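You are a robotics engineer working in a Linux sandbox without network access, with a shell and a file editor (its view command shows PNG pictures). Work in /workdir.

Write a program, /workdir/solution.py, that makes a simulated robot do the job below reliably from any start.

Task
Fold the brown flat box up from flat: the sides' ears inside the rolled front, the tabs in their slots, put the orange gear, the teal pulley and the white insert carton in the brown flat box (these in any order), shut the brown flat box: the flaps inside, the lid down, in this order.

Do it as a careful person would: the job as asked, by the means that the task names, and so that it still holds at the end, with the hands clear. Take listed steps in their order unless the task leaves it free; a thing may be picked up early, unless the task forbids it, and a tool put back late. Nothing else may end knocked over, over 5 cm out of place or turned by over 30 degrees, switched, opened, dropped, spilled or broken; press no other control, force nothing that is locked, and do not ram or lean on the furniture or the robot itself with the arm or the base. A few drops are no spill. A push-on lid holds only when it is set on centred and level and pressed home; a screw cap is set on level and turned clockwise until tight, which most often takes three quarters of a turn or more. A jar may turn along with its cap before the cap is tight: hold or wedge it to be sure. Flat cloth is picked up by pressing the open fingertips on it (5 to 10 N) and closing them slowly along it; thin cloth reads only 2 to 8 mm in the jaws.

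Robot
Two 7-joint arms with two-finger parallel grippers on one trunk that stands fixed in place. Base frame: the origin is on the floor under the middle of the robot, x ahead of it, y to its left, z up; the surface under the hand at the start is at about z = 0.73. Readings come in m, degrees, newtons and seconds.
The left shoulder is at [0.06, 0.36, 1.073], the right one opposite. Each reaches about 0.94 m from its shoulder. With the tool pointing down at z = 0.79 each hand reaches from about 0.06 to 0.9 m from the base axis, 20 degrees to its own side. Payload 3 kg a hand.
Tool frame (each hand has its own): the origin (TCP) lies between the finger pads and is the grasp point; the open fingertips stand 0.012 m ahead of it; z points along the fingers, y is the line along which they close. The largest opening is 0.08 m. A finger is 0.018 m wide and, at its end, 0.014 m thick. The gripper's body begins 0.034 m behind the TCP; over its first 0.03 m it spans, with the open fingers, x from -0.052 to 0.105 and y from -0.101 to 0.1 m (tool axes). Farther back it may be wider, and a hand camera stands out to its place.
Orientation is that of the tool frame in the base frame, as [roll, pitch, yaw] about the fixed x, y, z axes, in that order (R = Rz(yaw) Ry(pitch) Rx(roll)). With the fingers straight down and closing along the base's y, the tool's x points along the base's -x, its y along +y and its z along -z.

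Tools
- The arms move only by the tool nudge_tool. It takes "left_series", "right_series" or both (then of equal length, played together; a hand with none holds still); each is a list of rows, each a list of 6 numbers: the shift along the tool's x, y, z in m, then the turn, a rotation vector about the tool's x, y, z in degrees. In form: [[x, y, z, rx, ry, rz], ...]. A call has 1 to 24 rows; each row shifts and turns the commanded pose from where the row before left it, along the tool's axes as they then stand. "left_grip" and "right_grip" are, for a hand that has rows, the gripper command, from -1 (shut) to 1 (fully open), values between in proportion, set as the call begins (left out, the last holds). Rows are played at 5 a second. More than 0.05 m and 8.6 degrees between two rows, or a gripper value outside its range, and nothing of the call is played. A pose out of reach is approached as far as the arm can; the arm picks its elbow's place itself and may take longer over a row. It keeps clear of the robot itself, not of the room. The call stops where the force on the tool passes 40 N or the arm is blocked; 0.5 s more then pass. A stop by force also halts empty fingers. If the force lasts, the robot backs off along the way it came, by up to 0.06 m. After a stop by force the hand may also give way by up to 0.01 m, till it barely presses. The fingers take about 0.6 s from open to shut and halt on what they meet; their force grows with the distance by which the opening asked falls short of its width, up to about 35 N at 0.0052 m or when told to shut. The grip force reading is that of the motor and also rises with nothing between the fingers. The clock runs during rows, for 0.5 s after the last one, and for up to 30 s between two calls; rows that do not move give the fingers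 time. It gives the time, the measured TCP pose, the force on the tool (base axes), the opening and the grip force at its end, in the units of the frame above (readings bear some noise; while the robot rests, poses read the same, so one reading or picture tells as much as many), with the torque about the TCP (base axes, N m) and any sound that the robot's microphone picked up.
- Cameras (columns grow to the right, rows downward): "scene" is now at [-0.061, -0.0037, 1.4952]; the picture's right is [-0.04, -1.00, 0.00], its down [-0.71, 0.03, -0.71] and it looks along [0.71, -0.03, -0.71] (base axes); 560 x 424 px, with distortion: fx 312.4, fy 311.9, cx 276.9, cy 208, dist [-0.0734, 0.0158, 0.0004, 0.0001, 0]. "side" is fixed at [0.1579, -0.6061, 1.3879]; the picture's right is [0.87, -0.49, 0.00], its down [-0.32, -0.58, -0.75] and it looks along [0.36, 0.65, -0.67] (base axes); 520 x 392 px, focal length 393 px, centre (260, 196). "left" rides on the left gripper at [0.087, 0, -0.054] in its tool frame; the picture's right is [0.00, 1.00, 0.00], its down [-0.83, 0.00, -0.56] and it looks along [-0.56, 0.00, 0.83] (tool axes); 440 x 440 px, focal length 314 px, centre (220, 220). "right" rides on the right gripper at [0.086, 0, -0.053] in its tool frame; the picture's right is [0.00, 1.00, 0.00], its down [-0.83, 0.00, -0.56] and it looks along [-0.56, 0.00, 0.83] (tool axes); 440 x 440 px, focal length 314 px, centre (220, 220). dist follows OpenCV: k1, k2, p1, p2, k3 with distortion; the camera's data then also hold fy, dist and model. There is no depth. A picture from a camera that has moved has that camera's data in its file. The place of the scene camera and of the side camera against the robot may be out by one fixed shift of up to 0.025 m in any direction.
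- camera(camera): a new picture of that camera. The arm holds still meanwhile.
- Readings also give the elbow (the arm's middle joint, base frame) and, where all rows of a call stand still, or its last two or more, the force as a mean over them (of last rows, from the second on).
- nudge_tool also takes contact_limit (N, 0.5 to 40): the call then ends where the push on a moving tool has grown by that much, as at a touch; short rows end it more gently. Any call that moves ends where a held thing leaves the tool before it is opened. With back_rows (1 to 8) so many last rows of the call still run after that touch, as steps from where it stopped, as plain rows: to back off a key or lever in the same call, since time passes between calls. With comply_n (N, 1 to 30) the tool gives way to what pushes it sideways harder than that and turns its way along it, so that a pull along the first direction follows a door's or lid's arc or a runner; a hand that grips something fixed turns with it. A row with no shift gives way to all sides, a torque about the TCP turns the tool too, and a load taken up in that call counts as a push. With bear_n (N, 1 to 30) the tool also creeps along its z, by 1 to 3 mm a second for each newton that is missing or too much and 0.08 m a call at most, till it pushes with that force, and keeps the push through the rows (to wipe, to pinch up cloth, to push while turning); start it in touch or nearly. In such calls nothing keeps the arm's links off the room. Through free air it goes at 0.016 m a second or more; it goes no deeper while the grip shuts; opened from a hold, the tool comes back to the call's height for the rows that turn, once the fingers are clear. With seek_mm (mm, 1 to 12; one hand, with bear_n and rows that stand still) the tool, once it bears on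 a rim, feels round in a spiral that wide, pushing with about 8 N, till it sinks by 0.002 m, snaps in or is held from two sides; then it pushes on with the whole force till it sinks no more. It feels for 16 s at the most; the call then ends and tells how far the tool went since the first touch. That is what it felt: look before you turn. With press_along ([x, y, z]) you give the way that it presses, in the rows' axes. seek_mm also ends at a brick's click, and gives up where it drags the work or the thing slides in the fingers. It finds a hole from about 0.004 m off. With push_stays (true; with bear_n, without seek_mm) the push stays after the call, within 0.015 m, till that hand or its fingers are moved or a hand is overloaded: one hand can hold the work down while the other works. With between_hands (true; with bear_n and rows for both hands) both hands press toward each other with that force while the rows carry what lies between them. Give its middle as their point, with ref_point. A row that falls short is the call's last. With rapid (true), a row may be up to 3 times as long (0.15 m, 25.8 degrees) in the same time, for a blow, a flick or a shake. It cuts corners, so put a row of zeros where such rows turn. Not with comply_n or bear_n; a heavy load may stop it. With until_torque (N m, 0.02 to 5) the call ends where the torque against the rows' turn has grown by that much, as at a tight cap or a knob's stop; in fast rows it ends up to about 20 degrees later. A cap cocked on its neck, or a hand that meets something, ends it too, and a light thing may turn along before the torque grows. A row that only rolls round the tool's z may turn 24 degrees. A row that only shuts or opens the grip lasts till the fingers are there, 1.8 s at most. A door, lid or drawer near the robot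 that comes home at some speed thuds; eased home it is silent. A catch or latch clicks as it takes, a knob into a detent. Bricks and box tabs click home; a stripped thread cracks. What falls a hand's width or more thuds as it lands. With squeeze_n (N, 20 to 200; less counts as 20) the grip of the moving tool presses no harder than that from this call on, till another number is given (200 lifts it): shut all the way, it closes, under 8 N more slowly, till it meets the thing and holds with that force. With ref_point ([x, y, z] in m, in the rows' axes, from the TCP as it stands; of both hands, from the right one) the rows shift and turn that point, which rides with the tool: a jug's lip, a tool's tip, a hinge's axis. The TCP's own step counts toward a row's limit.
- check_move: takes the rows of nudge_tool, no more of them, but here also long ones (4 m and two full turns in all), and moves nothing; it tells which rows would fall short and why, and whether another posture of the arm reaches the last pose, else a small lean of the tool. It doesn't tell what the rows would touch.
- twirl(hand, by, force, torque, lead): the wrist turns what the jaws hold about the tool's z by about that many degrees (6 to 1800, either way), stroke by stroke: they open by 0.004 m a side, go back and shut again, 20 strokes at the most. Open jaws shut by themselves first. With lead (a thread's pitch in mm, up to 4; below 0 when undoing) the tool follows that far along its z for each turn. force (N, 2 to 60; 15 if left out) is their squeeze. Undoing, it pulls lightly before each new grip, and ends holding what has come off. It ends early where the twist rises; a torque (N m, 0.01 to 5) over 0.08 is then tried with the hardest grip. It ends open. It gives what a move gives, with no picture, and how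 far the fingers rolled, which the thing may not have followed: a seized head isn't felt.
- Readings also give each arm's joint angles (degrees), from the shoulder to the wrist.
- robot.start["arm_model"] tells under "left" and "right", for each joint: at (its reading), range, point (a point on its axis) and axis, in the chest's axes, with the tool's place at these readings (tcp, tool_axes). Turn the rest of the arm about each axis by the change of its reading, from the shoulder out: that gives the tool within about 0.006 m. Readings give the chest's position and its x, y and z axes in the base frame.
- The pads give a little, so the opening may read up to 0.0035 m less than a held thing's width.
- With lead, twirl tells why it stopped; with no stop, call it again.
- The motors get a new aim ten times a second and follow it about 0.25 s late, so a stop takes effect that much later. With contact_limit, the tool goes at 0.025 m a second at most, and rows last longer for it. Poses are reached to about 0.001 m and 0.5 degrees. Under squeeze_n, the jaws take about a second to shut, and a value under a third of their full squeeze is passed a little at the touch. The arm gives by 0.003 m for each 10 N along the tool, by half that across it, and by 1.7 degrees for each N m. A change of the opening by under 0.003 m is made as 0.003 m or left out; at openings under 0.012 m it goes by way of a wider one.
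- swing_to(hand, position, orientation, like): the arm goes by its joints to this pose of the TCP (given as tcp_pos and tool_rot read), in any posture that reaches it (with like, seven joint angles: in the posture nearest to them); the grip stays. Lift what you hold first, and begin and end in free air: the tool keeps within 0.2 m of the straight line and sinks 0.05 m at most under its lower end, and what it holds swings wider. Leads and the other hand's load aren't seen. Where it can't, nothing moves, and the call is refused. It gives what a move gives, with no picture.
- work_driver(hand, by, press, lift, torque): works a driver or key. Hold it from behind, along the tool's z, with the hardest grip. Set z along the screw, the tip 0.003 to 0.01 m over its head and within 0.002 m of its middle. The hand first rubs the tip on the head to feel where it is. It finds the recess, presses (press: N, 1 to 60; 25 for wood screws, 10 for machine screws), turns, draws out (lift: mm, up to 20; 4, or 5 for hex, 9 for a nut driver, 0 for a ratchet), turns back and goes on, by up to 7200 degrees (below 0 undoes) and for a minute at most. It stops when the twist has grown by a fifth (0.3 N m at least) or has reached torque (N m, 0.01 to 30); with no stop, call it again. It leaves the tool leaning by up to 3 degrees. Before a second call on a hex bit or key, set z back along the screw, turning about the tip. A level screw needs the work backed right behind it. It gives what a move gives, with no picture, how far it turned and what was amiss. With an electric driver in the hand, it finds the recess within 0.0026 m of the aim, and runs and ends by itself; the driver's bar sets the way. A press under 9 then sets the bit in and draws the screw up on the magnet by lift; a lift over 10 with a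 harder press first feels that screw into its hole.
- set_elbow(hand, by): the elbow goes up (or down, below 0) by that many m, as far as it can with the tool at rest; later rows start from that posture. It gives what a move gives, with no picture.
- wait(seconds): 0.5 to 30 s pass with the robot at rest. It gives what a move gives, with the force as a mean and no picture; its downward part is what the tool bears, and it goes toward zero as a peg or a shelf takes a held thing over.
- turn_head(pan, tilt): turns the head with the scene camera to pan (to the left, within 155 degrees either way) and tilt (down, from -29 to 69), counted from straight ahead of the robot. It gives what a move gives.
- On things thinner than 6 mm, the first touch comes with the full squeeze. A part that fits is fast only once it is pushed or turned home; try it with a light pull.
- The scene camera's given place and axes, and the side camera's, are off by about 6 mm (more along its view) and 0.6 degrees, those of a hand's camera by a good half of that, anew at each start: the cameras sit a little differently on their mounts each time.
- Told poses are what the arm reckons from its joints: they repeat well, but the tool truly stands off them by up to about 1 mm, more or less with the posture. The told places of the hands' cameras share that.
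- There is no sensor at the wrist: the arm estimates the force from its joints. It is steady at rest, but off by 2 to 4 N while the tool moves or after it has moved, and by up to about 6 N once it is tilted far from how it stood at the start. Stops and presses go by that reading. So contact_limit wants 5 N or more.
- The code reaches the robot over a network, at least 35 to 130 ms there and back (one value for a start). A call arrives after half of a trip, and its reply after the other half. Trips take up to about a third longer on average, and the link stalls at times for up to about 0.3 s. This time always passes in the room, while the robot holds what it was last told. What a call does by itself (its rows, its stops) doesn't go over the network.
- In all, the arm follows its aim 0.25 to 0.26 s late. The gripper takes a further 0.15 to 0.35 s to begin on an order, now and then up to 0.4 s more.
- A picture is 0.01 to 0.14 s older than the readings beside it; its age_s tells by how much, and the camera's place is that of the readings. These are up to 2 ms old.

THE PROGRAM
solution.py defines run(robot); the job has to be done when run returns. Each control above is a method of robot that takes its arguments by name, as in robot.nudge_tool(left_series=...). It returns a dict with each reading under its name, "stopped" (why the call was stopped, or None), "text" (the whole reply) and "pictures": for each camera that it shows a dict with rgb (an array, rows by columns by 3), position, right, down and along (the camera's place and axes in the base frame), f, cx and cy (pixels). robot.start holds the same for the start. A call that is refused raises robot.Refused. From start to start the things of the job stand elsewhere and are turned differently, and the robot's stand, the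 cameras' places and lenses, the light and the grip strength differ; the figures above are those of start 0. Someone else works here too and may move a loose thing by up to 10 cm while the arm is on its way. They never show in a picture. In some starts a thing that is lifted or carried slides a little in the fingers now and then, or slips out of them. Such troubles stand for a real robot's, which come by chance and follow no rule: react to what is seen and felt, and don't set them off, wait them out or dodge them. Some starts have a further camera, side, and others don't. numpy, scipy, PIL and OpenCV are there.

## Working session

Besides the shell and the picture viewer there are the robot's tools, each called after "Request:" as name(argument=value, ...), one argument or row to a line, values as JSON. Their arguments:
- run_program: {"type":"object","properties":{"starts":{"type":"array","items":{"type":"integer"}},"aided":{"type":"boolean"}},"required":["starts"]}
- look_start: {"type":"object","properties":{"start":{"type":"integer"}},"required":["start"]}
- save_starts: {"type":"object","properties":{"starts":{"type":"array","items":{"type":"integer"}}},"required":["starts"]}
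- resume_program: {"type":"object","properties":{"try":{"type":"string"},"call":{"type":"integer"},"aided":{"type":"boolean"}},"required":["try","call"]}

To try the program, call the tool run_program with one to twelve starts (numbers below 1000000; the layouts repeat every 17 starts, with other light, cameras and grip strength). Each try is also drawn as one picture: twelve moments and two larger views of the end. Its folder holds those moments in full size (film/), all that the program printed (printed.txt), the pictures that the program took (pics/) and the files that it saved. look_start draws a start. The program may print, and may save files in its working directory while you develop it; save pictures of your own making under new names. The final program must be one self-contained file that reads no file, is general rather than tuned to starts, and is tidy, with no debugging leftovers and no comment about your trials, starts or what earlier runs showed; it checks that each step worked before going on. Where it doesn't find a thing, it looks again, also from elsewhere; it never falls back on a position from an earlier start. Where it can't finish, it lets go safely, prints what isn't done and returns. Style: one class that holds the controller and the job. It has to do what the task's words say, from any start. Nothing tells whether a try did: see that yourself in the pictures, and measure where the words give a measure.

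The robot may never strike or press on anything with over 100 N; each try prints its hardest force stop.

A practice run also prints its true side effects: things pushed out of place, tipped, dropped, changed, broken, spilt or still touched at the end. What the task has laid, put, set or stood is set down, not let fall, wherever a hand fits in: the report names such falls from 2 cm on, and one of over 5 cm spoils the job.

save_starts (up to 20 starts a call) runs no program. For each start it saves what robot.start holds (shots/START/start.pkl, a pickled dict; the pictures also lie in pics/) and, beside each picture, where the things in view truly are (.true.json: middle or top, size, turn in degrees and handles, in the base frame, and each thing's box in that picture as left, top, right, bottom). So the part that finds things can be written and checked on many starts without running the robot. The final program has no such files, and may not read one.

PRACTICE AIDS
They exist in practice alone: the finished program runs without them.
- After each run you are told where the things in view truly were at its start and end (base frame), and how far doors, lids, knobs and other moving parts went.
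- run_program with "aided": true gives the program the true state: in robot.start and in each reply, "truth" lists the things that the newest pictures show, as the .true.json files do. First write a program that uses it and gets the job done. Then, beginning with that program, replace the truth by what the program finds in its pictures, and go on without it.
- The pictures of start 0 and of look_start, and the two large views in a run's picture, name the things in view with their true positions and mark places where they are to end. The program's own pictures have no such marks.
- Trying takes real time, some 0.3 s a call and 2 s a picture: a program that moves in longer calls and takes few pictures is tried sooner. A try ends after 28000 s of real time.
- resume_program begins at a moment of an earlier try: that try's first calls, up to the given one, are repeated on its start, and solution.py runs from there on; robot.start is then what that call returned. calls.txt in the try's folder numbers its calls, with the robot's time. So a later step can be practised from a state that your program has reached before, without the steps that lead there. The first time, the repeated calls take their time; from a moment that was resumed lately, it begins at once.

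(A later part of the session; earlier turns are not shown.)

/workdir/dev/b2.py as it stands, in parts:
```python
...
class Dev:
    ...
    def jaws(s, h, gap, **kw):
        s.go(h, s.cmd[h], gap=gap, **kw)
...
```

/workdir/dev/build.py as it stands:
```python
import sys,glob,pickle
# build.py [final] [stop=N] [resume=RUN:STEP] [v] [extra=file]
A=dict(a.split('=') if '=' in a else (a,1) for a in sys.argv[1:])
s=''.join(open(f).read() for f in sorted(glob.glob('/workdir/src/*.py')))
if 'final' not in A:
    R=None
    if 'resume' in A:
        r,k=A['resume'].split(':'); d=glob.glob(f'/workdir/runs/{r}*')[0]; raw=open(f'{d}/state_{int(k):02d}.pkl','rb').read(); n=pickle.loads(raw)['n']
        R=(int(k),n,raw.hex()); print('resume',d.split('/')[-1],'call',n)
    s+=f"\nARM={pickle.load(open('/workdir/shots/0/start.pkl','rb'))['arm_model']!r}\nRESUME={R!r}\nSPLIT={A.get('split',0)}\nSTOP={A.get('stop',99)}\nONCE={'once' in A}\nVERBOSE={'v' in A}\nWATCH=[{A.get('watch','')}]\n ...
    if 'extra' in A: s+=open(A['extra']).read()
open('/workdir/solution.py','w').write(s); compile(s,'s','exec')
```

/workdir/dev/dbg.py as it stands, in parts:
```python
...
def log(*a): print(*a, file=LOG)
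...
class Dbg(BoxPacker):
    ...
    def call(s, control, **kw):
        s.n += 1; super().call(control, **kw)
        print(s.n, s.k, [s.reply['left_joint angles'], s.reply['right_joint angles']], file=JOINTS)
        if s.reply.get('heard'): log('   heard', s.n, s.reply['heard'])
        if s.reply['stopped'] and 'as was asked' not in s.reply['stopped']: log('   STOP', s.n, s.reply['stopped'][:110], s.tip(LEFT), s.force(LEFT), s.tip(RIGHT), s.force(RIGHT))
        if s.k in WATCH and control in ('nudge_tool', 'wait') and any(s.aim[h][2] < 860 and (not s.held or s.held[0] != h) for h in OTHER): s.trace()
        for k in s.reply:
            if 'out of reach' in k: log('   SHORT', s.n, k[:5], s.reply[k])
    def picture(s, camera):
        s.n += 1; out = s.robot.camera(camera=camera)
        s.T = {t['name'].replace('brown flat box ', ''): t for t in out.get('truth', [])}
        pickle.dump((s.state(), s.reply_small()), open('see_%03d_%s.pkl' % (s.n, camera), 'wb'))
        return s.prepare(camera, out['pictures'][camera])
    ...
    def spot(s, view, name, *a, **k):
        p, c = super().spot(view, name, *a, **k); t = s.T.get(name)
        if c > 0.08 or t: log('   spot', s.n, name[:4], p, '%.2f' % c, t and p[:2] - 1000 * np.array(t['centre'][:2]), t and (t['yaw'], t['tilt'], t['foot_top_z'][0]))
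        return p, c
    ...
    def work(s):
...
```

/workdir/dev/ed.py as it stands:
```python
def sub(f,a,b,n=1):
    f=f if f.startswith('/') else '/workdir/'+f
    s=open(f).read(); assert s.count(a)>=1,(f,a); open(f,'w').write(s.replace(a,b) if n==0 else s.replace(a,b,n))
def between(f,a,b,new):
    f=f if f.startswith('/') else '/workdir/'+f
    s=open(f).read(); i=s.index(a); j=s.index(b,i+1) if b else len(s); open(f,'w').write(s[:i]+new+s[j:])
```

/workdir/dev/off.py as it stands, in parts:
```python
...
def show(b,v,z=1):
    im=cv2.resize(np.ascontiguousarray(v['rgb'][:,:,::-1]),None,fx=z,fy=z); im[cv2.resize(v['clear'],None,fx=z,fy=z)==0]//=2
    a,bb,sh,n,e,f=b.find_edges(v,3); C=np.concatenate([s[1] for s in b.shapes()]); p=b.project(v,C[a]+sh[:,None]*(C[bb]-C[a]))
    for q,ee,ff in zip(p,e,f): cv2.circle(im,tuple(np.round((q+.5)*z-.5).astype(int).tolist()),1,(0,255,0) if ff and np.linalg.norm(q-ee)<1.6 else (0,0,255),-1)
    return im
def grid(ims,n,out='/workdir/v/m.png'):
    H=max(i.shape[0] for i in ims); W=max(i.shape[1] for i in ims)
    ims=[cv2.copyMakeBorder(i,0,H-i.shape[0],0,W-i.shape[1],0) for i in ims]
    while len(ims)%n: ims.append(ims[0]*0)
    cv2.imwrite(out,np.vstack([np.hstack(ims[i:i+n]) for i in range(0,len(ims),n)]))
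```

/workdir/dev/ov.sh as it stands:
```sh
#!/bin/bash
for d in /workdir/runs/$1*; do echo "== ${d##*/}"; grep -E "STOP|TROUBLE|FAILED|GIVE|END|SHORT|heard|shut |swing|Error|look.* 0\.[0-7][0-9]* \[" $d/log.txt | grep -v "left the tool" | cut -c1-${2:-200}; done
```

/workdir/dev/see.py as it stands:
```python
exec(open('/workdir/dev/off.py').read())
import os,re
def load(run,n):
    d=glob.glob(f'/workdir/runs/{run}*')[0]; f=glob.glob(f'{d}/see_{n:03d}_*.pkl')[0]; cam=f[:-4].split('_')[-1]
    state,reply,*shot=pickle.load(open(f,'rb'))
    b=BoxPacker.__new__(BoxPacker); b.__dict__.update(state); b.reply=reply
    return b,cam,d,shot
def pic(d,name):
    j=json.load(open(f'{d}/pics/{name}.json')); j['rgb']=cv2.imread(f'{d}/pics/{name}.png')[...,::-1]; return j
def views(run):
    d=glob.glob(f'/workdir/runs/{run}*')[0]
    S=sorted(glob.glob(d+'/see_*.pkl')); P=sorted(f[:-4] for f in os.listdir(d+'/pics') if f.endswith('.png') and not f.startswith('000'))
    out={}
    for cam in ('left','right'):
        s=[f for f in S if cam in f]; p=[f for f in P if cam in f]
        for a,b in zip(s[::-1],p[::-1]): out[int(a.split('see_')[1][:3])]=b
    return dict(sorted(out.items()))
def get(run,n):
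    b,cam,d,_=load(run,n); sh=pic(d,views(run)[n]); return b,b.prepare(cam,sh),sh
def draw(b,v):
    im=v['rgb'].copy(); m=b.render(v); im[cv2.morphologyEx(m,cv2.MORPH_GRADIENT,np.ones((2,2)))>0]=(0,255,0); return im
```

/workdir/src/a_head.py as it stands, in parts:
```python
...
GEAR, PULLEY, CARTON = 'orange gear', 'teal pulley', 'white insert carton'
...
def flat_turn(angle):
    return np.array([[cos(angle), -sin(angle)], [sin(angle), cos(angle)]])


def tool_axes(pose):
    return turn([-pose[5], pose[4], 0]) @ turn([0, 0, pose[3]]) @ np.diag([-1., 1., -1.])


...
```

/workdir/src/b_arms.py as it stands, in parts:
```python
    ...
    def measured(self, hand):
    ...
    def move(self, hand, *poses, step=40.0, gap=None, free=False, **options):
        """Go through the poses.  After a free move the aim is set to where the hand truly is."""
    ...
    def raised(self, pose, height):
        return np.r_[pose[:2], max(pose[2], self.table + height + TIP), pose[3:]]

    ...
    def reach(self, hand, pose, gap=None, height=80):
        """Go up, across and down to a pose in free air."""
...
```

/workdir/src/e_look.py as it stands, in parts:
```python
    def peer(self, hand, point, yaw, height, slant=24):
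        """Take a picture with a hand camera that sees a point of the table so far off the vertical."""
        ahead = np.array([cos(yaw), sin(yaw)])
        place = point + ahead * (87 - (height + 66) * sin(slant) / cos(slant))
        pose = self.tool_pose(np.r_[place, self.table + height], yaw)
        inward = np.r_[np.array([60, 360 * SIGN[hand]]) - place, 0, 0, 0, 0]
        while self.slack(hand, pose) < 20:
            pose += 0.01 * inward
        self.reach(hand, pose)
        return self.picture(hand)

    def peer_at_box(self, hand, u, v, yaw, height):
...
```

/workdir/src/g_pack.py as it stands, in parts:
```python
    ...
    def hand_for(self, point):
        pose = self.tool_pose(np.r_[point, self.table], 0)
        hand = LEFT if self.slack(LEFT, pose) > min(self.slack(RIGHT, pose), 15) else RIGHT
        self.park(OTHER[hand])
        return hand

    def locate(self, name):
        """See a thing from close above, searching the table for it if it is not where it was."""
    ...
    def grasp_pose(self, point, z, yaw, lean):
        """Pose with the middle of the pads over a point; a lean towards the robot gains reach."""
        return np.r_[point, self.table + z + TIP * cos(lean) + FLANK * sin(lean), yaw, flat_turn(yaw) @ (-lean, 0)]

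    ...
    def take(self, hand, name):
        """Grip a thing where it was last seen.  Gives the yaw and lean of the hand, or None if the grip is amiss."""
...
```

Request:
run_program(
  starts=[113,114,115,116,117,118],
  aided=true,
)

```text
start 113: the program ran to its end; ended at 856 s after 448 calls; force stops 0; side effects: none; picture: runs/075_start113/film.png
truly, at the start (base frame, m): brown flat box middle [0.605, -0.07, 0.731], turned -174.0 degrees; orange gear middle [0.524, 0.178, 0.741], turned 11.0 degrees; brown flat box inside top [0.605, -0.072, 0.733], turned -174.0 degrees; teal pulley middle [0.607, 0.192, 0.74], turned 3.0 degrees; white insert carton middle [0.776, 0.18, 0.74], turned -62.0 degrees; brown flat box left back ear middle [0.728, -0.169, 0.731], turned to 0.0 degrees (shut 90.0, open 0.0); brown flat box back wall middle [0.617, -0.182, 0.731], turned to -0.0 degrees (shut 90.0, open 0.0); brown flat box left lid wing middle [0.73, -0.281, 0.731], turned to 0.0 degrees (shut 90.0, open 0.0); brown flat box left side middle [0.716, -0.058, 0.731], turned to 0.0 degrees (shut 90.0, open 0.0); brown flat box lid middle [0.629, -0.288, 0.731], turned to 0.0 degrees (shut 90.0, open 0.0); brown flat box right back ear middle [0.506, -0.194, 0.731], turned to 0.0 degrees (shut 90.0, open 0.0); brown flat box right lid wing middle [0.528, -0.303, 0.731], turned to 0.0 degrees (shut 90.0, open 0.0); brown flat box right side middle [0.493, -0.083, 0.731], turned to 0.0 degrees (shut 90.0, open 0.0); brown flat box lid flap middle [0.64, -0.39, 0.731], turned to 0.0 degrees (shut 90.0, open 0.0); brown flat box left front ear middle [0.704, 0.054, 0.731], turned to -0.0 degrees (shut 90.0, open 0.0); brown flat box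 front wall middle [0.593, 0.041, 0.731], turned to -0.0 degrees (shut 90.0, open 0.0)
truly, at the end (base frame, m): brown flat box middle [0.619, -0.03, 0.731], turned -180.0 degrees; orange gear middle [0.587, -0.06, 0.744], turned 41.0 degrees; brown flat box inside top [0.619, -0.032, 0.733], turned -180.0 degrees; teal pulley middle [0.655, -0.058, 0.743], turned 34.0 degrees; white insert carton middle [0.62, 0.0, 0.743], turned -90.0 degrees; brown flat box lid middle [0.619, -0.038, 0.782], turned to 92.6 degrees (shut 90.0, open 0.0); brown flat box right lid wing middle [0.538, -0.035, 0.762], turned to 92.2 degrees (shut 90.0, open 0.0); brown flat box right side middle [0.533, -0.031, 0.757], turned to 89.5 degrees (shut 90.0, open 0.0); brown flat box wall top middle [0.619, 0.053, 0.783], turned to 79.1 degrees (shut 90.0, open 0.0); brown flat box right back ear middle [0.561, -0.114, 0.757], turned to 89.4 degrees (shut 90.0, open 0.0); brown flat box back wall middle [0.62, -0.118, 0.757], turned to 87.6 degrees (shut 90.0, open 0.0); brown flat box right front ear middle [0.562, 0.053, 0.757], turned to 89.6 degrees (shut 90.0, open 0.0); brown flat box lid flap middle [0.619, 0.045, 0.761], turned to 87.1 degrees (shut 90.0, open 0.0); brown flat box inner wall middle [0.619, 0.049, 0.759], turned to 99.9 degrees (shut 90.0, open 0.0); brown flat box front wall middle [0.619, 0.056, 0.757], turned to 89.5 degrees (shut 90.0, open 0.0); brown flat box left lid wing middle [0.701, -0.034, 0.762], turned to 92.1 degrees (shut 90.0, open 0.0)
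truly, parts that move: brown flat box left back ear turns from 90 (shut) to 0 (open) degrees: 0 at the start, -8 to 145.4 on the way, 89.7 at the end; brown flat box back wall turns from 90 (shut) to 0 (open) degrees: -0 at the start, -1.5 to 90.5 on the way, 87.6 at the end; brown flat box left lid wing turns from 90 (shut) to 0 (open) degrees: 0 at the start, 0 to 156.6 on the way, 92.1 at the end; brown flat box left side turns from 90 (shut) to 0 (open) degrees: 0 at the start, 0 to 139.9 on the way, 89.3 at the end; brown flat box lid turns from 90 (shut) to 0 (open) degrees: 0 at the start, 0 to 92.6 on the way, 92.6 at the end; brown flat box right back ear turns from 90 (shut) to 0 (open) degrees: 0 at the start, -9.5 to 145.4 on the way, 89.4 at the end; brown flat box right lid wing turns from 90 (shut) to 0 (open) degrees: 0 at the start, 0 to 156 on the way, 92.2 at the end; brown flat box right side turns from 90 (shut) to 0 (open) degrees: 0 at the start, 0 to 140.6 on the way, 89.5 at the end

start 114: the program ran to its end; ended at 903 s after 496 calls; force stops 1, the hardest at 40 N; side effects: none; picture: runs/075_start114/film.png
truly, at the start (base frame, m): brown flat box middle [0.659, -0.178, 0.731], turned -144.0 degrees; orange gear middle [0.563, 0.092, 0.741], turned 111.0 degrees; brown flat box inside top [0.66, -0.18, 0.733], turned -144.0 degrees; teal pulley middle [0.764, 0.111, 0.74], turned 66.0 degrees; white insert carton middle [0.812, 0.031, 0.74], turned -79.0 degrees; brown flat box right side middle [0.568, -0.245, 0.731], turned to 0.0 degrees (shut 90.0, open 0.0); brown flat box right front ear middle [0.502, -0.154, 0.731], turned to -0.0 degrees (shut 90.0, open 0.0); brown flat box right back ear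 middle [0.635, -0.335, 0.731], turned to 0.0 degrees (shut 90.0, open 0.0); brown flat box front wall middle [0.592, -0.088, 0.731], turned to -0.0 degrees (shut 90.0, open 0.0); brown flat box wall top middle [0.575, -0.065, 0.731], turned to -0.0 degrees (shut 90.0, open 0.0); brown flat box inner wall middle [0.558, -0.042, 0.731], turned to -0.0 degrees (shut 90.0, open 0.0); brown flat box back wall middle [0.725, -0.269, 0.731], turned to -0.0 degrees (shut 90.0, open 0.0); brown flat box left side middle [0.749, -0.112, 0.731], turned to 0.0 degrees (shut 90.0, open 0.0); brown flat box left front ear middle [0.682, -0.021, 0.731], turned to -0.0 degrees (shut 90.0, open 0.0); brown flat box right lid wing middle [0.709, -0.418, 0.731], turned to 0.0 degrees (shut 90.0, open 0.0); brown flat box left back ear middle [0.815, -0.202, 0.731], turned to 0.0 degrees (shut 90.0, open 0.0)
truly, at the end (base frame, m): brown flat box middle [0.608, -0.055, 0.731], turned -179.0 degrees; orange gear middle [0.576, -0.084, 0.744], turned 162.0 degrees; brown flat box inside top [0.608, -0.056, 0.733], turned -179.0 degrees; teal pulley middle [0.643, -0.085, 0.743], turned 88.0 degrees; white insert carton middle [0.608, -0.028, 0.743], turned -89.0 degrees; brown flat box lid middle [0.608, -0.062, 0.78], turned to 93.9 degrees (shut 90.0, open 0.0); brown flat box right lid wing middle [0.526, -0.06, 0.76], turned to 92.3 degrees (shut 90.0, open 0.0); brown flat box right side middle [0.521, -0.056, 0.757], turned to 89.5 degrees (shut 90.0, open 0.0); brown flat box wall top middle [0.606, 0.029, 0.783], turned to 79.4 degrees (shut 90.0, open 0.0); brown flat box right back ear middle [0.551, -0.139, 0.757], turned to 89.4 degrees (shut 90.0, open 0.0); brown flat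 box back wall middle [0.609, -0.142, 0.757], turned to 87.7 degrees (shut 90.0, open 0.0); brown flat box right front ear middle [0.549, 0.028, 0.757], turned to 89.6 degrees (shut 90.0, open 0.0); brown flat box inner wall middle [0.606, 0.025, 0.759], turned to 99.7 degrees (shut 90.0, open 0.0); brown flat box lid flap middle [0.607, 0.02, 0.757], turned to 85.9 degrees (shut 90.0, open 0.0); brown flat box front wall middle [0.606, 0.032, 0.757], turned to 89.5 degrees (shut 90.0, open 0.0); brown flat box left back ear middle [0.667, -0.137, 0.757], turned to 89.8 degrees (shut 90.0, open 0.0)
truly, parts that move: brown flat box right side turns from 90 (shut) to 0 (open) degrees: 0 at the start, 0 to 140.2 on the way, 89.5 at the end; brown flat box right front ear turns from 90 (shut) to 0 (open) degrees: -0 at the start, -8.3 to 145 on the way, 89.6 at the end; brown flat box right back ear turns from 90 (shut) to 0 (open) degrees: 0 at the start, -8.6 to 145.9 on the way, 89.4 at the end; brown flat box front wall turns from 90 (shut) to 0 (open) degrees: -0 at the start, -0.3 to 92.3 on the way, 89.5 at the end; brown flat box wall top turns from 90 (shut) to 0 (open) degrees: -0 at the start, -1 to 80.2 on the way, 79.4 at the end; brown flat box inner wall turns from 90 (shut) to 0 (open) degrees: -0 at the start, -0 to 122.9 on the way, 99.7 at the end; brown flat box back wall turns from 90 (shut) to 0 (open) degrees: -0 at the start, -1.1 to 90.5 on the way, 87.7 at the end; brown flat box left side turns from 90 (shut) to 0 (open) degrees: 0 at the start, 0 to 138.1 on the way, 89.5 at the end
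Trouble: stopped in row 20 (left hand): the force on the tool passed its limit at 40 N (the readings are from after the stop); the commanded pose is now the measured one

start 115: the program ran to its end; ended at 869 s after 446 calls; force stops 0; side effects: none; picture: runs/075_start115/film.png
truly, at the start (base frame, m): brown flat box middle [0.539, -0.155, 0.731], turned -178.0 degrees; orange gear middle [0.538, 0.103, 0.741], turned -95.0 degrees; brown flat box inside top [0.539, -0.157, 0.733], turned -178.0 degrees; teal pulley middle [0.692, 0.058, 0.74], turned 108.0 degrees; white insert carton middle [0.767, 0.013, 0.74], turned -2.0 degrees; brown flat box back wall middle [0.542, -0.268, 0.731], turned to -0.0 degrees (shut 90.0, open 0.0); brown flat box lid middle [0.546, -0.375, 0.731], turned to 0.0 degrees (shut 90.0, open 0.0); brown flat box right back ear middle [0.43, -0.27, 0.731], turned to 0.0 degrees (shut 90.0, open 0.0); brown flat box right lid wing middle [0.444, -0.381, 0.731], turned to 0.0 degrees (shut 90.0, open 0.0); brown flat box left back ear middle [0.654, -0.264, 0.731], turned to 0.0 degrees (shut 90.0, open 0.0); brown flat box left lid wing middle [0.647, -0.375, 0.731], turned to 0.0 degrees (shut 90.0, open 0.0); brown flat box lid flap middle [0.549, -0.477, 0.731], turned to 0.0 degrees (shut 90.0, open 0.0); brown flat box right side middle [0.427, -0.159, 0.731], turned to 0.0 degrees (shut 90.0, open 0.0); brown flat box left side middle [0.651, -0.152, 0.731], turned to 0.0 degrees (shut 90.0, open 0.0); brown flat box inner wall middle [0.534, 0.014, 0.731], turned to -0.0 degrees (shut 90.0, open 0.0); brown flat box wall top middle [0.535, -0.014, 0.731], turned to -0.0 degrees (shut 90.0,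 open 0.0)
truly, at the end (base frame, m): brown flat box middle [0.557, -0.091, 0.731], turned -180.0 degrees; orange gear middle [0.524, -0.118, 0.744], turned -65.0 degrees; brown flat box inside top [0.557, -0.093, 0.733], turned -180.0 degrees; teal pulley middle [0.593, -0.12, 0.743], turned 118.0 degrees; white insert carton middle [0.559, -0.064, 0.743], turned -89.0 degrees; brown flat box lid middle [0.557, -0.098, 0.781], turned to 93.4 degrees (shut 90.0, open 0.0); brown flat box right lid wing middle [0.475, -0.095, 0.761], turned to 91.7 degrees (shut 90.0, open 0.0); brown flat box right side middle [0.47, -0.091, 0.757], turned to 89.8 degrees (shut 90.0, open 0.0); brown flat box wall top middle [0.556, -0.007, 0.783], turned to 79.9 degrees (shut 90.0, open 0.0); brown flat box right back ear middle [0.499, -0.175, 0.757], turned to 89.5 degrees (shut 90.0, open 0.0); brown flat box back wall middle [0.557, -0.179, 0.757], turned to 87.6 degrees (shut 90.0, open 0.0); brown flat box right front ear middle [0.499, -0.008, 0.757], turned to 89.6 degrees (shut 90.0, open 0.0); brown flat box lid flap middle [0.557, -0.016, 0.759], turned to 86.4 degrees (shut 90.0, open 0.0); brown flat box inner wall middle [0.556, -0.011, 0.759], turned to 99.2 degrees (shut 90.0, open 0.0); brown flat box front wall middle [0.556, -0.004, 0.757], turned to 89.5 degrees (shut 90.0, open 0.0); brown flat box left back ear middle [0.615, -0.174, 0.757], turned to 89.6 degrees (shut 90.0, open 0.0)
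truly, parts that move: brown flat box back wall turns from 90 (shut) to 0 (open) degrees: -0 at the start, -1.4 to 90.5 on the way, 87.6 at the end; brown flat box lid turns from 90 (shut) to 0 (open) degrees: 0 at the start, 0 to 93.4 on the way, 93.4 at the end; brown flat box right back ear turns from 90 (shut) to 0 (open) degrees: 0 at the start, -8.6 to 145.9 on the way, 89.5 at the end; brown flat box right lid wing turns from 90 (shut) to 0 (open) degrees: 0 at the start, 0 to 155.4 on the way, 91.7 at the end; brown flat box left back ear turns from 90 (shut) to 0 (open) degrees: 0 at the start, -7.5 to 145.8 on the way, 89.6 at the end; brown flat box left lid wing turns from 90 (shut) to 0 (open) degrees: 0 at the start, 0 to 155.7 on the way, 91.4 at the end; brown flat box lid flap turns from 90 (shut) to 0 (open) degrees: 0 at the start, 0 to 111.1 on the way, 86.4 at the end; brown flat box right side turns from 90 (shut) to 0 (open) degrees: 0 at the start, 0 to 140.2 on the way, 89.8 at the end

start 116: the program ran to its end; ended at 865 s after 466 calls; force stops 0; side effects: none; picture: runs/075_start116/film.png
truly, at the start (base frame, m): brown flat box middle [0.632, -0.194, 0.731], turned -142.0 degrees; orange gear middle [0.524, 0.032, 0.741], turned 58.0 degrees; brown flat box inside top [0.633, -0.196, 0.733], turned -142.0 degrees; teal pulley middle [0.618, 0.049, 0.74], turned 85.0 degrees; white insert carton middle [0.694, 0.065, 0.74], turned -51.0 degrees; brown flat box right side middle [0.543, -0.263, 0.731], turned to 0.0 degrees (shut 90.0, open 0.0); brown flat box right back ear middle [0.612, -0.351, 0.731], turned to 0.0 degrees (shut 90.0, open 0.0); brown flat box right front ear middle [0.474, -0.174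, 0.731], turned to -0.0 degrees (shut 90.0, open 0.0); brown flat box back wall middle [0.701, -0.283, 0.731], turned to -0.0 degrees (shut 90.0, open 0.0); brown flat box front wall middle [0.563, -0.106, 0.731], turned to -0.0 degrees (shut 90.0, open 0.0); brown flat box wall top middle [0.545, -0.083, 0.731], turned to -0.0 degrees (shut 90.0, open 0.0); brown flat box right lid wing middle [0.688, -0.433, 0.731], turned to 0.0 degrees (shut 90.0, open 0.0); brown flat box inner wall middle [0.527, -0.061, 0.731], turned to -0.0 degrees (shut 90.0, open 0.0); brown flat box left front ear middle [0.651, -0.037, 0.731], turned to -0.0 degrees (shut 90.0, open 0.0); brown flat box left side middle [0.72, -0.126, 0.731], turned to 0.0 degrees (shut 90.0, open 0.0); brown flat box lid middle [0.766, -0.367, 0.731], turned to 0.0 degrees (shut 90.0, open 0.0)
truly, at the end (base frame, m): brown flat box middle [0.526, -0.121, 0.731], turned -179.0 degrees; orange gear middle [0.492, -0.149, 0.744], turned 119.0 degrees; brown flat box inside top [0.526, -0.123, 0.733], turned -179.0 degrees; teal pulley middle [0.561, -0.15, 0.743], turned 125.0 degrees; white insert carton middle [0.526, -0.093, 0.743], turned -90.0 degrees; brown flat box lid middle [0.526, -0.128, 0.782], turned to 93.1 degrees (shut 90.0, open 0.0); brown flat box right lid wing middle [0.445, -0.126, 0.762], turned to 93.4 degrees (shut 90.0, open 0.0); brown flat box right side middle [0.439, -0.122, 0.757], turned to 89.5 degrees (shut 90.0, open 0.0); brown flat box wall top middle [0.525, -0.038, 0.783], turned to 79.4 degrees (shut 90.0, open 0.0); brown flat box right back ear middle [0.468, -0.205, 0.757], turned to 89.4 degrees (shut 90.0, open 0.0); brown flat box back wall middle [0.526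, -0.209, 0.757], turned to 87.6 degrees (shut 90.0, open 0.0); brown flat box right front ear middle [0.467, -0.039, 0.757], turned to 89.6 degrees (shut 90.0, open 0.0); brown flat box lid flap middle [0.525, -0.046, 0.76], turned to 86.7 degrees (shut 90.0, open 0.0); brown flat box inner wall middle [0.525, -0.042, 0.759], turned to 99.7 degrees (shut 90.0, open 0.0); brown flat box front wall middle [0.525, -0.035, 0.757], turned to 89.5 degrees (shut 90.0, open 0.0); brown flat box left lid wing middle [0.607, -0.125, 0.762], turned to 91.4 degrees (shut 90.0, open 0.0)
truly, parts that move: brown flat box right side turns from 90 (shut) to 0 (open) degrees: 0 at the start, 0 to 141.4 on the way, 89.5 at the end; brown flat box right back ear turns from 90 (shut) to 0 (open) degrees: 0 at the start, -11.1 to 145.5 on the way, 89.4 at the end; brown flat box right front ear turns from 90 (shut) to 0 (open) degrees: -0 at the start, -10.9 to 143.6 on the way, 89.6 at the end; brown flat box back wall turns from 90 (shut) to 0 (open) degrees: -0 at the start, -0.5 to 90.5 on the way, 87.6 at the end; brown flat box front wall turns from 90 (shut) to 0 (open) degrees: -0 at the start, -0.4 to 91.9 on the way, 89.5 at the end; brown flat box wall top turns from 90 (shut) to 0 (open) degrees: -0 at the start, -0.2 to 79.6 on the way, 79.4 at the end; brown flat box right lid wing turns from 90 (shut) to 0 (open) degrees: 0 at the start, 0 to 157.9 on the way, 93.4 at the end; brown flat box inner wall turns from 90 (shut) to 0 (open) degrees: -0 at the start, -0 to 122.9 on the way, 99.7 at the end

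start 117: the program ran to its end; ended at 918 s after 486 calls; force stops 0; side effects: none; picture: runs/075_start117/film.png
truly, at the start (base frame, m): brown flat box middle [0.656, -0.003, 0.731], turned 159.0 degrees; orange gear middle [0.603, 0.249, 0.741], turned 93.0 degrees; brown flat box inside top [0.656, -0.005, 0.733], turned 159.0 degrees; teal pulley middle [0.763, 0.27, 0.74], turned 96.0 degrees; white insert carton middle [0.854, 0.154, 0.74], turned -45.0 degrees; brown flat box right back ear middle [0.512, -0.068, 0.731], turned to 0.0 degrees (shut 90.0, open 0.0); brown flat box back wall middle [0.617, -0.108, 0.731], turned to -0.0 degrees (shut 90.0, open 0.0); brown flat box right lid wing middle [0.483, -0.176, 0.731], turned to 0.0 degrees (shut 90.0, open 0.0); brown flat box lid middle [0.579, -0.208, 0.731], turned to -0.0 degrees (shut 90.0, open 0.0); brown flat box right side middle [0.551, 0.036, 0.731], turned to 0.0 degrees (shut 90.0, open 0.0); brown flat box left back ear middle [0.722, -0.147, 0.731], turned to 0.0 degrees (shut 90.0, open 0.0); brown flat box left lid wing middle [0.673, -0.247, 0.731], turned to 0.0 degrees (shut 90.0, open 0.0); brown flat box lid flap middle [0.543, -0.304, 0.731], turned to 0.0 degrees (shut 90.0, open 0.0); brown flat box left side middle [0.761, -0.043, 0.731], turned to 0.0 degrees (shut 90.0, open 0.0); brown flat box right front ear middle [0.591, 0.142, 0.731], turned to -0.0 degrees (shut 90.0, open 0.0); brown flat box front wall middle [0.696, 0.102, 0.731], turned to -0.0 degrees (shut 90.0, open 0.0)
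truly, at the end (base frame, m): brown flat box middle [0.663, 0.023, 0.731], turned 179.0 degrees; orange gear middle [0.628, -0.005, 0.744], turned 122.0 degrees; brown flat box inside top [0.663, 0.021, 0.733], turned 179.0 degrees; teal pulley middle [0.698, -0.008, 0.743], turned 124.0 degrees; white insert carton middle [0.664, 0.051, 0.743], turned 178.0 degrees; brown flat box lid middle [0.663, 0.016, 0.78], turned to 94.1 degrees (shut 90.0, open 0.0); brown flat box right lid wing middle [0.582, 0.02, 0.76], turned to 91.5 degrees (shut 90.0, open 0.0); brown flat box right side middle [0.577, 0.025, 0.757], turned to 89.6 degrees (shut 90.0, open 0.0); brown flat box wall top middle [0.665, 0.107, 0.783], turned to 80.6 degrees (shut 90.0, open 0.0); brown flat box right back ear middle [0.604, -0.059, 0.757], turned to 89.6 degrees (shut 90.0, open 0.0); brown flat box back wall middle [0.662, -0.064, 0.757], turned to 87.7 degrees (shut 90.0, open 0.0); brown flat box right front ear middle [0.607, 0.107, 0.757], turned to 89.6 degrees (shut 90.0, open 0.0); brown flat box inner wall middle [0.665, 0.103, 0.758], turned to 98.5 degrees (shut 90.0, open 0.0); brown flat box lid flap middle [0.665, 0.098, 0.756], turned to 85.7 degrees (shut 90.0, open 0.0); brown flat box front wall middle [0.665, 0.11, 0.757], turned to 89.5 degrees (shut 90.0, open 0.0); brown flat box left back ear middle [0.72, -0.061, 0.757], turned to 89.6 degrees (shut 90.0, open 0.0)
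truly, parts that move: brown flat box right back ear turns from 90 (shut) to 0 (open) degrees: 0 at the start, -9.1 to 145.4 on the way, 89.6 at the end; brown flat box back wall turns from 90 (shut) to 0 (open) degrees: -0 at the start, -1.3 to 90.5 on the way, 87.7 at the end; brown flat box right lid wing turns from 90 (shut) to 0 (open) degrees: 0 at the start, 0 to 154.8 on the way, 91.5 at the end; brown flat box lid turns from 90 (shut) to 0 (open) degrees: -0 at the start, -0.6 to 94.1 on the way, 94.1 at the end; brown flat box right side turns from 90 (shut) to 0 (open) degrees: 0 at the start, 0 to 140.4 on the way, 89.6 at the end; brown flat box left back ear turns from 90 (shut) to 0 (open) degrees: 0 at the start, -6.6 to 146.1 on the way, 89.6 at the end; brown flat box left lid wing turns from 90 (shut) to 0 (open) degrees: 0 at the start, 0 to 157.6 on the way, 92.9 at the end; brown flat box lid flap turns from 90 (shut) to 0 (open) degrees: 0 at the start, 0 to 109.9 on the way, 85.7 at the end

start 118: the program ran to its end; ended at 867 s after 456 calls; force stops 0; side effects: none; picture: runs/075_start118/film.png
truly, at the start (base frame, m): brown flat box middle [0.603, -0.142, 0.731], turned 173.0 degrees; orange gear middle [0.456, 0.08, 0.741], turned 141.0 degrees; brown flat box inside top [0.603, -0.144, 0.733], turned 173.0 degrees; teal pulley middle [0.537, 0.15, 0.74], turned 23.0 degrees; white insert carton middle [0.752, 0.085, 0.74], turned -104.0 degrees; brown flat box lid middle [0.576, -0.359, 0.731], turned to 0.0 degrees (shut 90.0, open 0.0); brown flat box right lid wing middle [0.474, -0.35, 0.731], turned to 0.0 degrees (shut 90.0, open 0.0); brown flat box back wall middle [0.589, -0.253, 0.731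], turned to -0.0 degrees (shut 90.0, open 0.0); brown flat box right back ear middle [0.478, -0.239, 0.731], turned to 0.0 degrees (shut 90.0, open 0.0); brown flat box inner wall middle [0.624, 0.026, 0.731], turned to -0.0 degrees (shut 90.0, open 0.0); brown flat box right front ear middle [0.506, -0.016, 0.731], turned to -0.0 degrees (shut 90.0, open 0.0); brown flat box wall top middle [0.621, -0.002, 0.731], turned to -0.0 degrees (shut 90.0, open 0.0); brown flat box lid flap middle [0.563, -0.461, 0.731], turned to 0.0 degrees (shut 90.0, open 0.0); brown flat box left lid wing middle [0.677, -0.375, 0.731], turned to 0.0 degrees (shut 90.0, open 0.0); brown flat box left back ear middle [0.7, -0.267, 0.731], turned to 0.0 degrees (shut 90.0, open 0.0); brown flat box right side middle [0.492, -0.128, 0.731], turned to 0.0 degrees (shut 90.0, open 0.0)
truly, at the end (base frame, m): brown flat box middle [0.575, -0.076, 0.731], turned 180.0 degrees; orange gear middle [0.542, -0.107, 0.744], turned 170.0 degrees; brown flat box inside top [0.575, -0.078, 0.733], turned 180.0 degrees; teal pulley middle [0.61, -0.104, 0.743], turned 53.0 degrees; white insert carton middle [0.577, -0.05, 0.743], turned -91.0 degrees; brown flat box lid middle [0.574, -0.083, 0.78], turned to 94.0 degrees (shut 90.0, open 0.0); brown flat box right lid wing middle [0.493, -0.08, 0.76], turned to 91.6 degrees (shut 90.0, open 0.0); brown flat box right side middle [0.488, -0.076, 0.757], turned to 89.7 degrees (shut 90.0, open 0.0); brown flat box wall top middle [0.575, 0.007, 0.783], turned to 80.6 degrees (shut 90.0, open 0.0); brown flat box right back ear middle [0.516, -0.159, 0.757], turned to 89.5 degrees (shut 90.0, open 0.0); brown flat box back wall middle [0.574, -0.164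, 0.757], turned to 87.6 degrees (shut 90.0, open 0.0); brown flat box right front ear middle [0.518, 0.007, 0.757], turned to 89.6 degrees (shut 90.0, open 0.0); brown flat box inner wall middle [0.575, 0.003, 0.758], turned to 98.5 degrees (shut 90.0, open 0.0); brown flat box lid flap middle [0.575, -0.001, 0.757], turned to 85.8 degrees (shut 90.0, open 0.0); brown flat box front wall middle [0.575, 0.01, 0.757], turned to 89.5 degrees (shut 90.0, open 0.0); brown flat box left back ear middle [0.632, -0.16, 0.757], turned to 89.7 degrees (shut 90.0, open 0.0)
truly, parts that move: brown flat box lid turns from 90 (shut) to 0 (open) degrees: 0 at the start, 0 to 94 on the way, 94 at the end; brown flat box right lid wing turns from 90 (shut) to 0 (open) degrees: 0 at the start, 0 to 155 on the way, 91.6 at the end; brown flat box back wall turns from 90 (shut) to 0 (open) degrees: -0 at the start, -1.2 to 90.5 on the way, 87.6 at the end; brown flat box right back ear turns from 90 (shut) to 0 (open) degrees: 0 at the start, -8.1 to 146.4 on the way, 89.5 at the end; brown flat box inner wall turns from 90 (shut) to 0 (open) degrees: -0 at the start, -0.4 to 122.6 on the way, 98.5 at the end; brown flat box right front ear turns from 90 (shut) to 0 (open) degrees: -0 at the start, -7.9 to 146.1 on the way, 89.6 at the end; brown flat box wall top turns from 90 (shut) to 0 (open) degrees: -0 at the start, -0.5 to 81.1 on the way, 80.6 at the end; brown flat box lid flap turns from 90 (shut) to 0 (open) degrees: 0 at the start, 0 to 114.9 on the way, 85.8 at the end
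```

```bash
cd /workdir; dev/ov.sh 075 170; grep -h "   cal " runs/075*/log.txt; for d in runs/075*; do grep "   lift" $d/log.txt | awk '{printf "%s ",$2}'; echo; done
```

```text
== 075_start113
   heard 234 click, click
   look 247 r 0.75 0.76 [631.  -97.5  -1.2] err [ 1.   0.5 -0.2] RI 84/79 iw 96/100
   look 274 l 0.77 0.77 [619.9 -39.6   0.5] err [-0.1  0.4  0.5] RI 84/79 iw 96/100
   shut 92.6
END 448 t 856 err [ 0.9 -1.1  0.5] LI 91/93 nw 91/92 ns 90/90 RI 84/79 nbe 86/89 BA 88/88 nfe 90/90 FL 85/87 iw 96/100 FR 90/90 fw 93/92
== 075_start114
   STOP 51 stopped in row 20 (left hand): the force on the tool passed its limit at 40 N (the readings are from after the [22.5 20.2  7.4] [-0.8  1.3  2.3] [-92.7 -33.1  
   TROUBLE 51 stopped in row 20 (left hand): the force on the tool passed its limit at 40 N (t
   heard 266 click, click
   shut 93.9
END 496 t 903 err [ 0.1 -1.   0.4] LI 90/94 nw 93/92 ns 90/90 RI 84/79 nbe 86/89 BA 88/88 nfe 90/90 iw 96/100 FL 85/86 FR 90/90 fbe 86/90
== 075_start115
   heard 235 click, click
   shut 93.4
END 446 t 869 err [-0.7  0.3  0. ] LI 90/93 nw 91/92 ns 90/90 RI 84/80 nbe 86/90 BA 88/88 nfe 90/90 FL 85/86 iw 96/99 FR 90/90 fbe 86/90
== 075_start116
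   heard 246 click, click
   shut 93.1
END 466 t 864 err [ 0.3 -0.   0.2] LI 90/93 nw 94/93 ns 90/90 RI 84/79 nbe 86/89 BA 88/88 nfe 90/90 FL 85/87 iw 96/100 FR 90/90 fw 92/91
== 075_start117
   heard 237 click, click
   shut 94.1
END 486 t 918 err [ 0.4 -0.1  0.1] LI 90/94 nw 90/92 ns 90/90 RI 84/81 nbe 86/90 BA 88/88 nfe 90/90 iw 96/98 FL 85/86 FR 90/90 fbe 86/90
== 075_start118
   FAILED 180
   heard 235 click, click
   look 250 r 0.76 0.78 [ 597.4 -141.3   -7.9] err [ 0.4 -0.3  0.1] RI 84/80
   shut 94.0
END 456 t 867 err [ 0.6 -1.6 -0.6] LI 90/94 nw 92/92 ns 90/90 RI 84/81 nbe 86/90 BA 88/88 nfe 90/90 iw 96/98 FL 85/86 FR 90/90 fbe 86/90
   cal [99.1 99.7 99.4 85.3 96.1 90.8 98.2] table 730.1 err [ 0.2 -1.   0.3] 
   cal [ 96.  100.   96.6  89.5  99.6  96.7  95.9] table 730.0 err [ 0.3 -1.   0.8] 
   cal [ 98.6 100.   97.3  97.  100.  100.   96. ] table 730.2 err [ 0.3  0.2 -0.6] 
   cal [ 96.3  99.6  96.2  68.  100.   98.6  94.9] table 729.6 err [-0.3 -0.3  0.4] 
   cal [ 96.2  97.8  98.9  98.4  99.3  99.5 100. ] table 729.9 err [0.4 0.2 0.1] 
   cal [91.5 99.7 96.9 56.5 96.  92.1 95.5] table 730.0 err [ 0.6 -0.8 -0.3] 
14 13 14 15 14 14 
14 13 15 15 16 15 
13 13 14 15 15 14 
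13 14 14 13 14 14 
14 13 14 13 14 21 
13 18 13 12 15 20 15 
```

```bash
cd /workdir; grep -A9 "^11 " runs/075_start118/log.txt | cut -c1-140; cat > dev/c1.py <<'E'
exec(open('/workdir/dev/see.py').read())
ims=[]
for run in ('075_start118','075_start116','075_start113'):
    V=views(run); n=[k for k in V if 'left' in V[k]][0]
    b,v,sh=get(run,n); s=pickle.load(open(glob.glob(f'/workdir/runs/{run}/state_01.pkl')[0],'rb')); b.mount=s['mount']; b.box=s['box']
    print(n,sh.get('age_s')); ims.append(show(b,v,1))
grid(ims,3)
E
python3 dev/c1.py
```

```text
11 the front raised call 153 t 313
   look 164 l 1.0 [ 599.2 -139.9   -7.9] err [-0.8  1.1  0.1] 
   lift 13 calls
   look 180 l 1.0 [ 599.9 -140.4   -8.2] err [-0.1  0.6 -0.2] 
   FAILED 180
   look 183 l 1.0 [ 599.6 -140.4   -8.2] err [-0.4  0.6 -0.2] 
   lift 12 calls
   look 198 l 1.0 [ 600.2 -140.7   -8.2] err [ 0.2  0.3 -0.2] iw 22/14
   look 205 l 0.93 [ 600.2 -141.    -8.1] err [ 0.2  0.  -0.1] iw 37/20 RI 0/12 FR 30/33
12 the front rolled over and its tabs in their slots call 205 t 402
22 0.042
23 0.111
23 0.137
```

View /workdir/v/m.png

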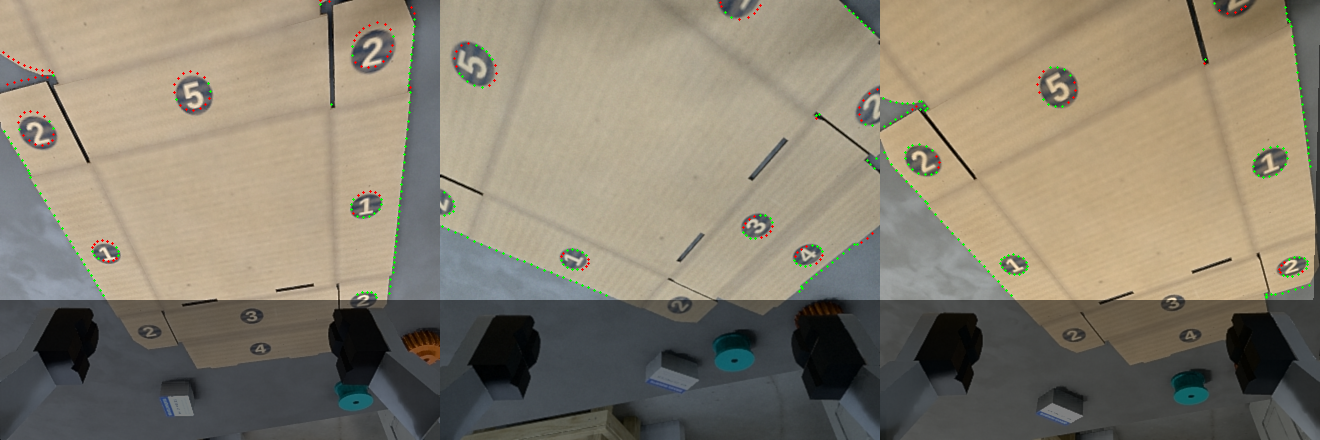

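```bash
cd /workdir && cat > dev/c2.py <<'E'
exec(open('/workdir/dev/see.py').read())
for run in ('075_start118','075_start116','075_start113'):
    V=views(run); out=[]; ref={}
    for n in V:
        b,cam,d,_=load(run,n); sh=json.load(open(f'{d}/pics/{V[n]}.json')); p=b.measured(cam)
        loc=tool_axes(p).T@(1000*np.array(sh['position'])-p[:3]); out.append((n,cam,loc))
    for cam in ('left','right'):
        m=np.median([l for n,c,l in out if c==cam],0)
        print(run,cam,' '.join('%d:%.1f'%(n,np.linalg.norm(l-m)) for n,c,l in out if c==cam and (np.linalg.norm(l-m)>0.4 or n<30)))
E
python3 dev/c2.py; grep -E "^(1[0-9]|2[0-9]) " runs/075_start118/joints.txt | cut -c1-70 | sed -n 5,16p
```

```text
075_start118 left 22:0.7 26:0.4 28:0.3 34:0.9 135:1.4 164:0.4 180:0.5 183:0.5 198:0.4 205:0.5 214:1.1 241:0.7 264:0.9 278:0.7 295:0.4 298:1.4 312:0.5
075_start118 right 14:0.8 17:0.8 19:0.4 43:0.4 59:0.5 82:0.5 92:0.8 100:0.6 250:1.0 320:0.5 338:0.4 346:1.2 371:0.5 408:0.4 416:1.0
075_start116 left 23:1.3 26:0.3 28:1.2 36:0.7 155:1.0 271:0.5 285:0.4 288:0.4 315:0.4
075_start116 right 15:0.8 18:0.4 20:0.7 45:0.5 103:1.3 121:0.7 258:0.7 391:0.5 463:0.6
075_start113 left 23:1.3 27:0.6 29:0.8 36:0.6 152:0.5 185:0.6 202:0.5 209:1.0 217:1.4 240:0.5 244:2.0 260:0.6 274:0.7 277:0.4 291:0.8
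075_start113 right 14:0.5 16:0.3 19:0.5 84:0.4 100:0.6 110:0.7 118:0.7 126:0.8 256:0.5 317:0.6 335:0.5 370:0.6 380:0.8 397:0.6 405:0.4 409:0.6
15 0 [[-118.0, 40.4, 113.9, 146.9, -42.9, 60.5, 27.0], [-92.3, 20.4, 1
16 0 [[-118.0, 40.4, 113.9, 146.9, -42.9, 60.5, 27.0], [-84.9, 32.3, 1
18 0 [[-118.0, 40.4, 113.9, 146.9, -42.9, 60.5, 27.0], [-81.5, 54.6, 7
20 0 [[-118.0, 40.4, 113.9, 146.9, -42.9, 60.6, 27.0], [-125.8, 40.2, 
21 0 [[44.7, 55.2, 4.2, 59.8, -3.9, 64.9, 118.8], [-125.7, 40.2, 108.9
23 0 [[30.3, 30.2, 18.4, 87.8, -10.4, 63.8, 41.0], [-125.7, 40.2, 108.
24 0 [[18.4, 33.6, 34.0, 87.2, -19.8, 65.5, 46.2], [-125.7, 40.2, 108.
25 0 [[7.1, 40.0, 50.6, 86.3, -32.3, 69.3, 52.7], [-125.7, 40.2, 108.9
27 0 [[-11.8, 54.7, 56.2, 95.2, -51.4, 59.7, -39.0], [-125.7, 40.2, 10
29 0 [[-125.9, 33.1, 120.3, 148.5, -34.8, 55.1, 21.1], [-125.6, 40.2, 
```

```bash
cd /workdir && python3 - <<'E'
exec(open('/workdir/dev/ed.py').read())
sub('src/e_look.py','''        self.reach(hand, pose)
        return self.picture(hand)''','''        self.reach(hand, pose)
        self.call('wait', seconds=0.5)
        return self.picture(hand)''')
E
cat > dev/x_drop.py <<'E'

DROPS = {GEAR: (-40, 70, 0), PULLEY: (98, 20, 0), CARTON: (30, 74, 20)}
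class Drop(Dbg):
    def steps(s):
        for k, (goal, step) in enumerate(super().steps()):
            yield goal, (s.experiment if k == 15 else step)
    def experiment(s):
        for name, (u, v, yaw) in DROPS.items():
            s.locate(name); hand = s.hand_for(s.things[name][:2]); g = s.take(hand, name)
            target = s.box[:2] + flat_turn(s.box[2]) @ (u, v)
            s.move(hand, s.raised(s.aim[hand], 72), step=20)
            s.move(hand, s.grasp_pose(target, 72, yaw, 0), step=25)
            s.jaws(hand, 80); s.call('wait', seconds=3); s.things[name][:2] = target
            view = s.peer(hand, target, 0, 130, 13)
            log('DROP', name, s.T.get(name, {}).get('centre'), s.T.get(name, {}).get('tilt'))
            s.spot(view, name, target, (130, 130)); s.spot(view, name, target, (130, 130), False)
        return True
def run(robot):
    try: Drop(robot).work()
    except Exception: log(traceback.format_exc()[-900:])
E
python3 dev/build.py resume=075_start115:15 stop=16 once extra=dev/x_drop.py
```

```text
resume 075_start115 call 259
```

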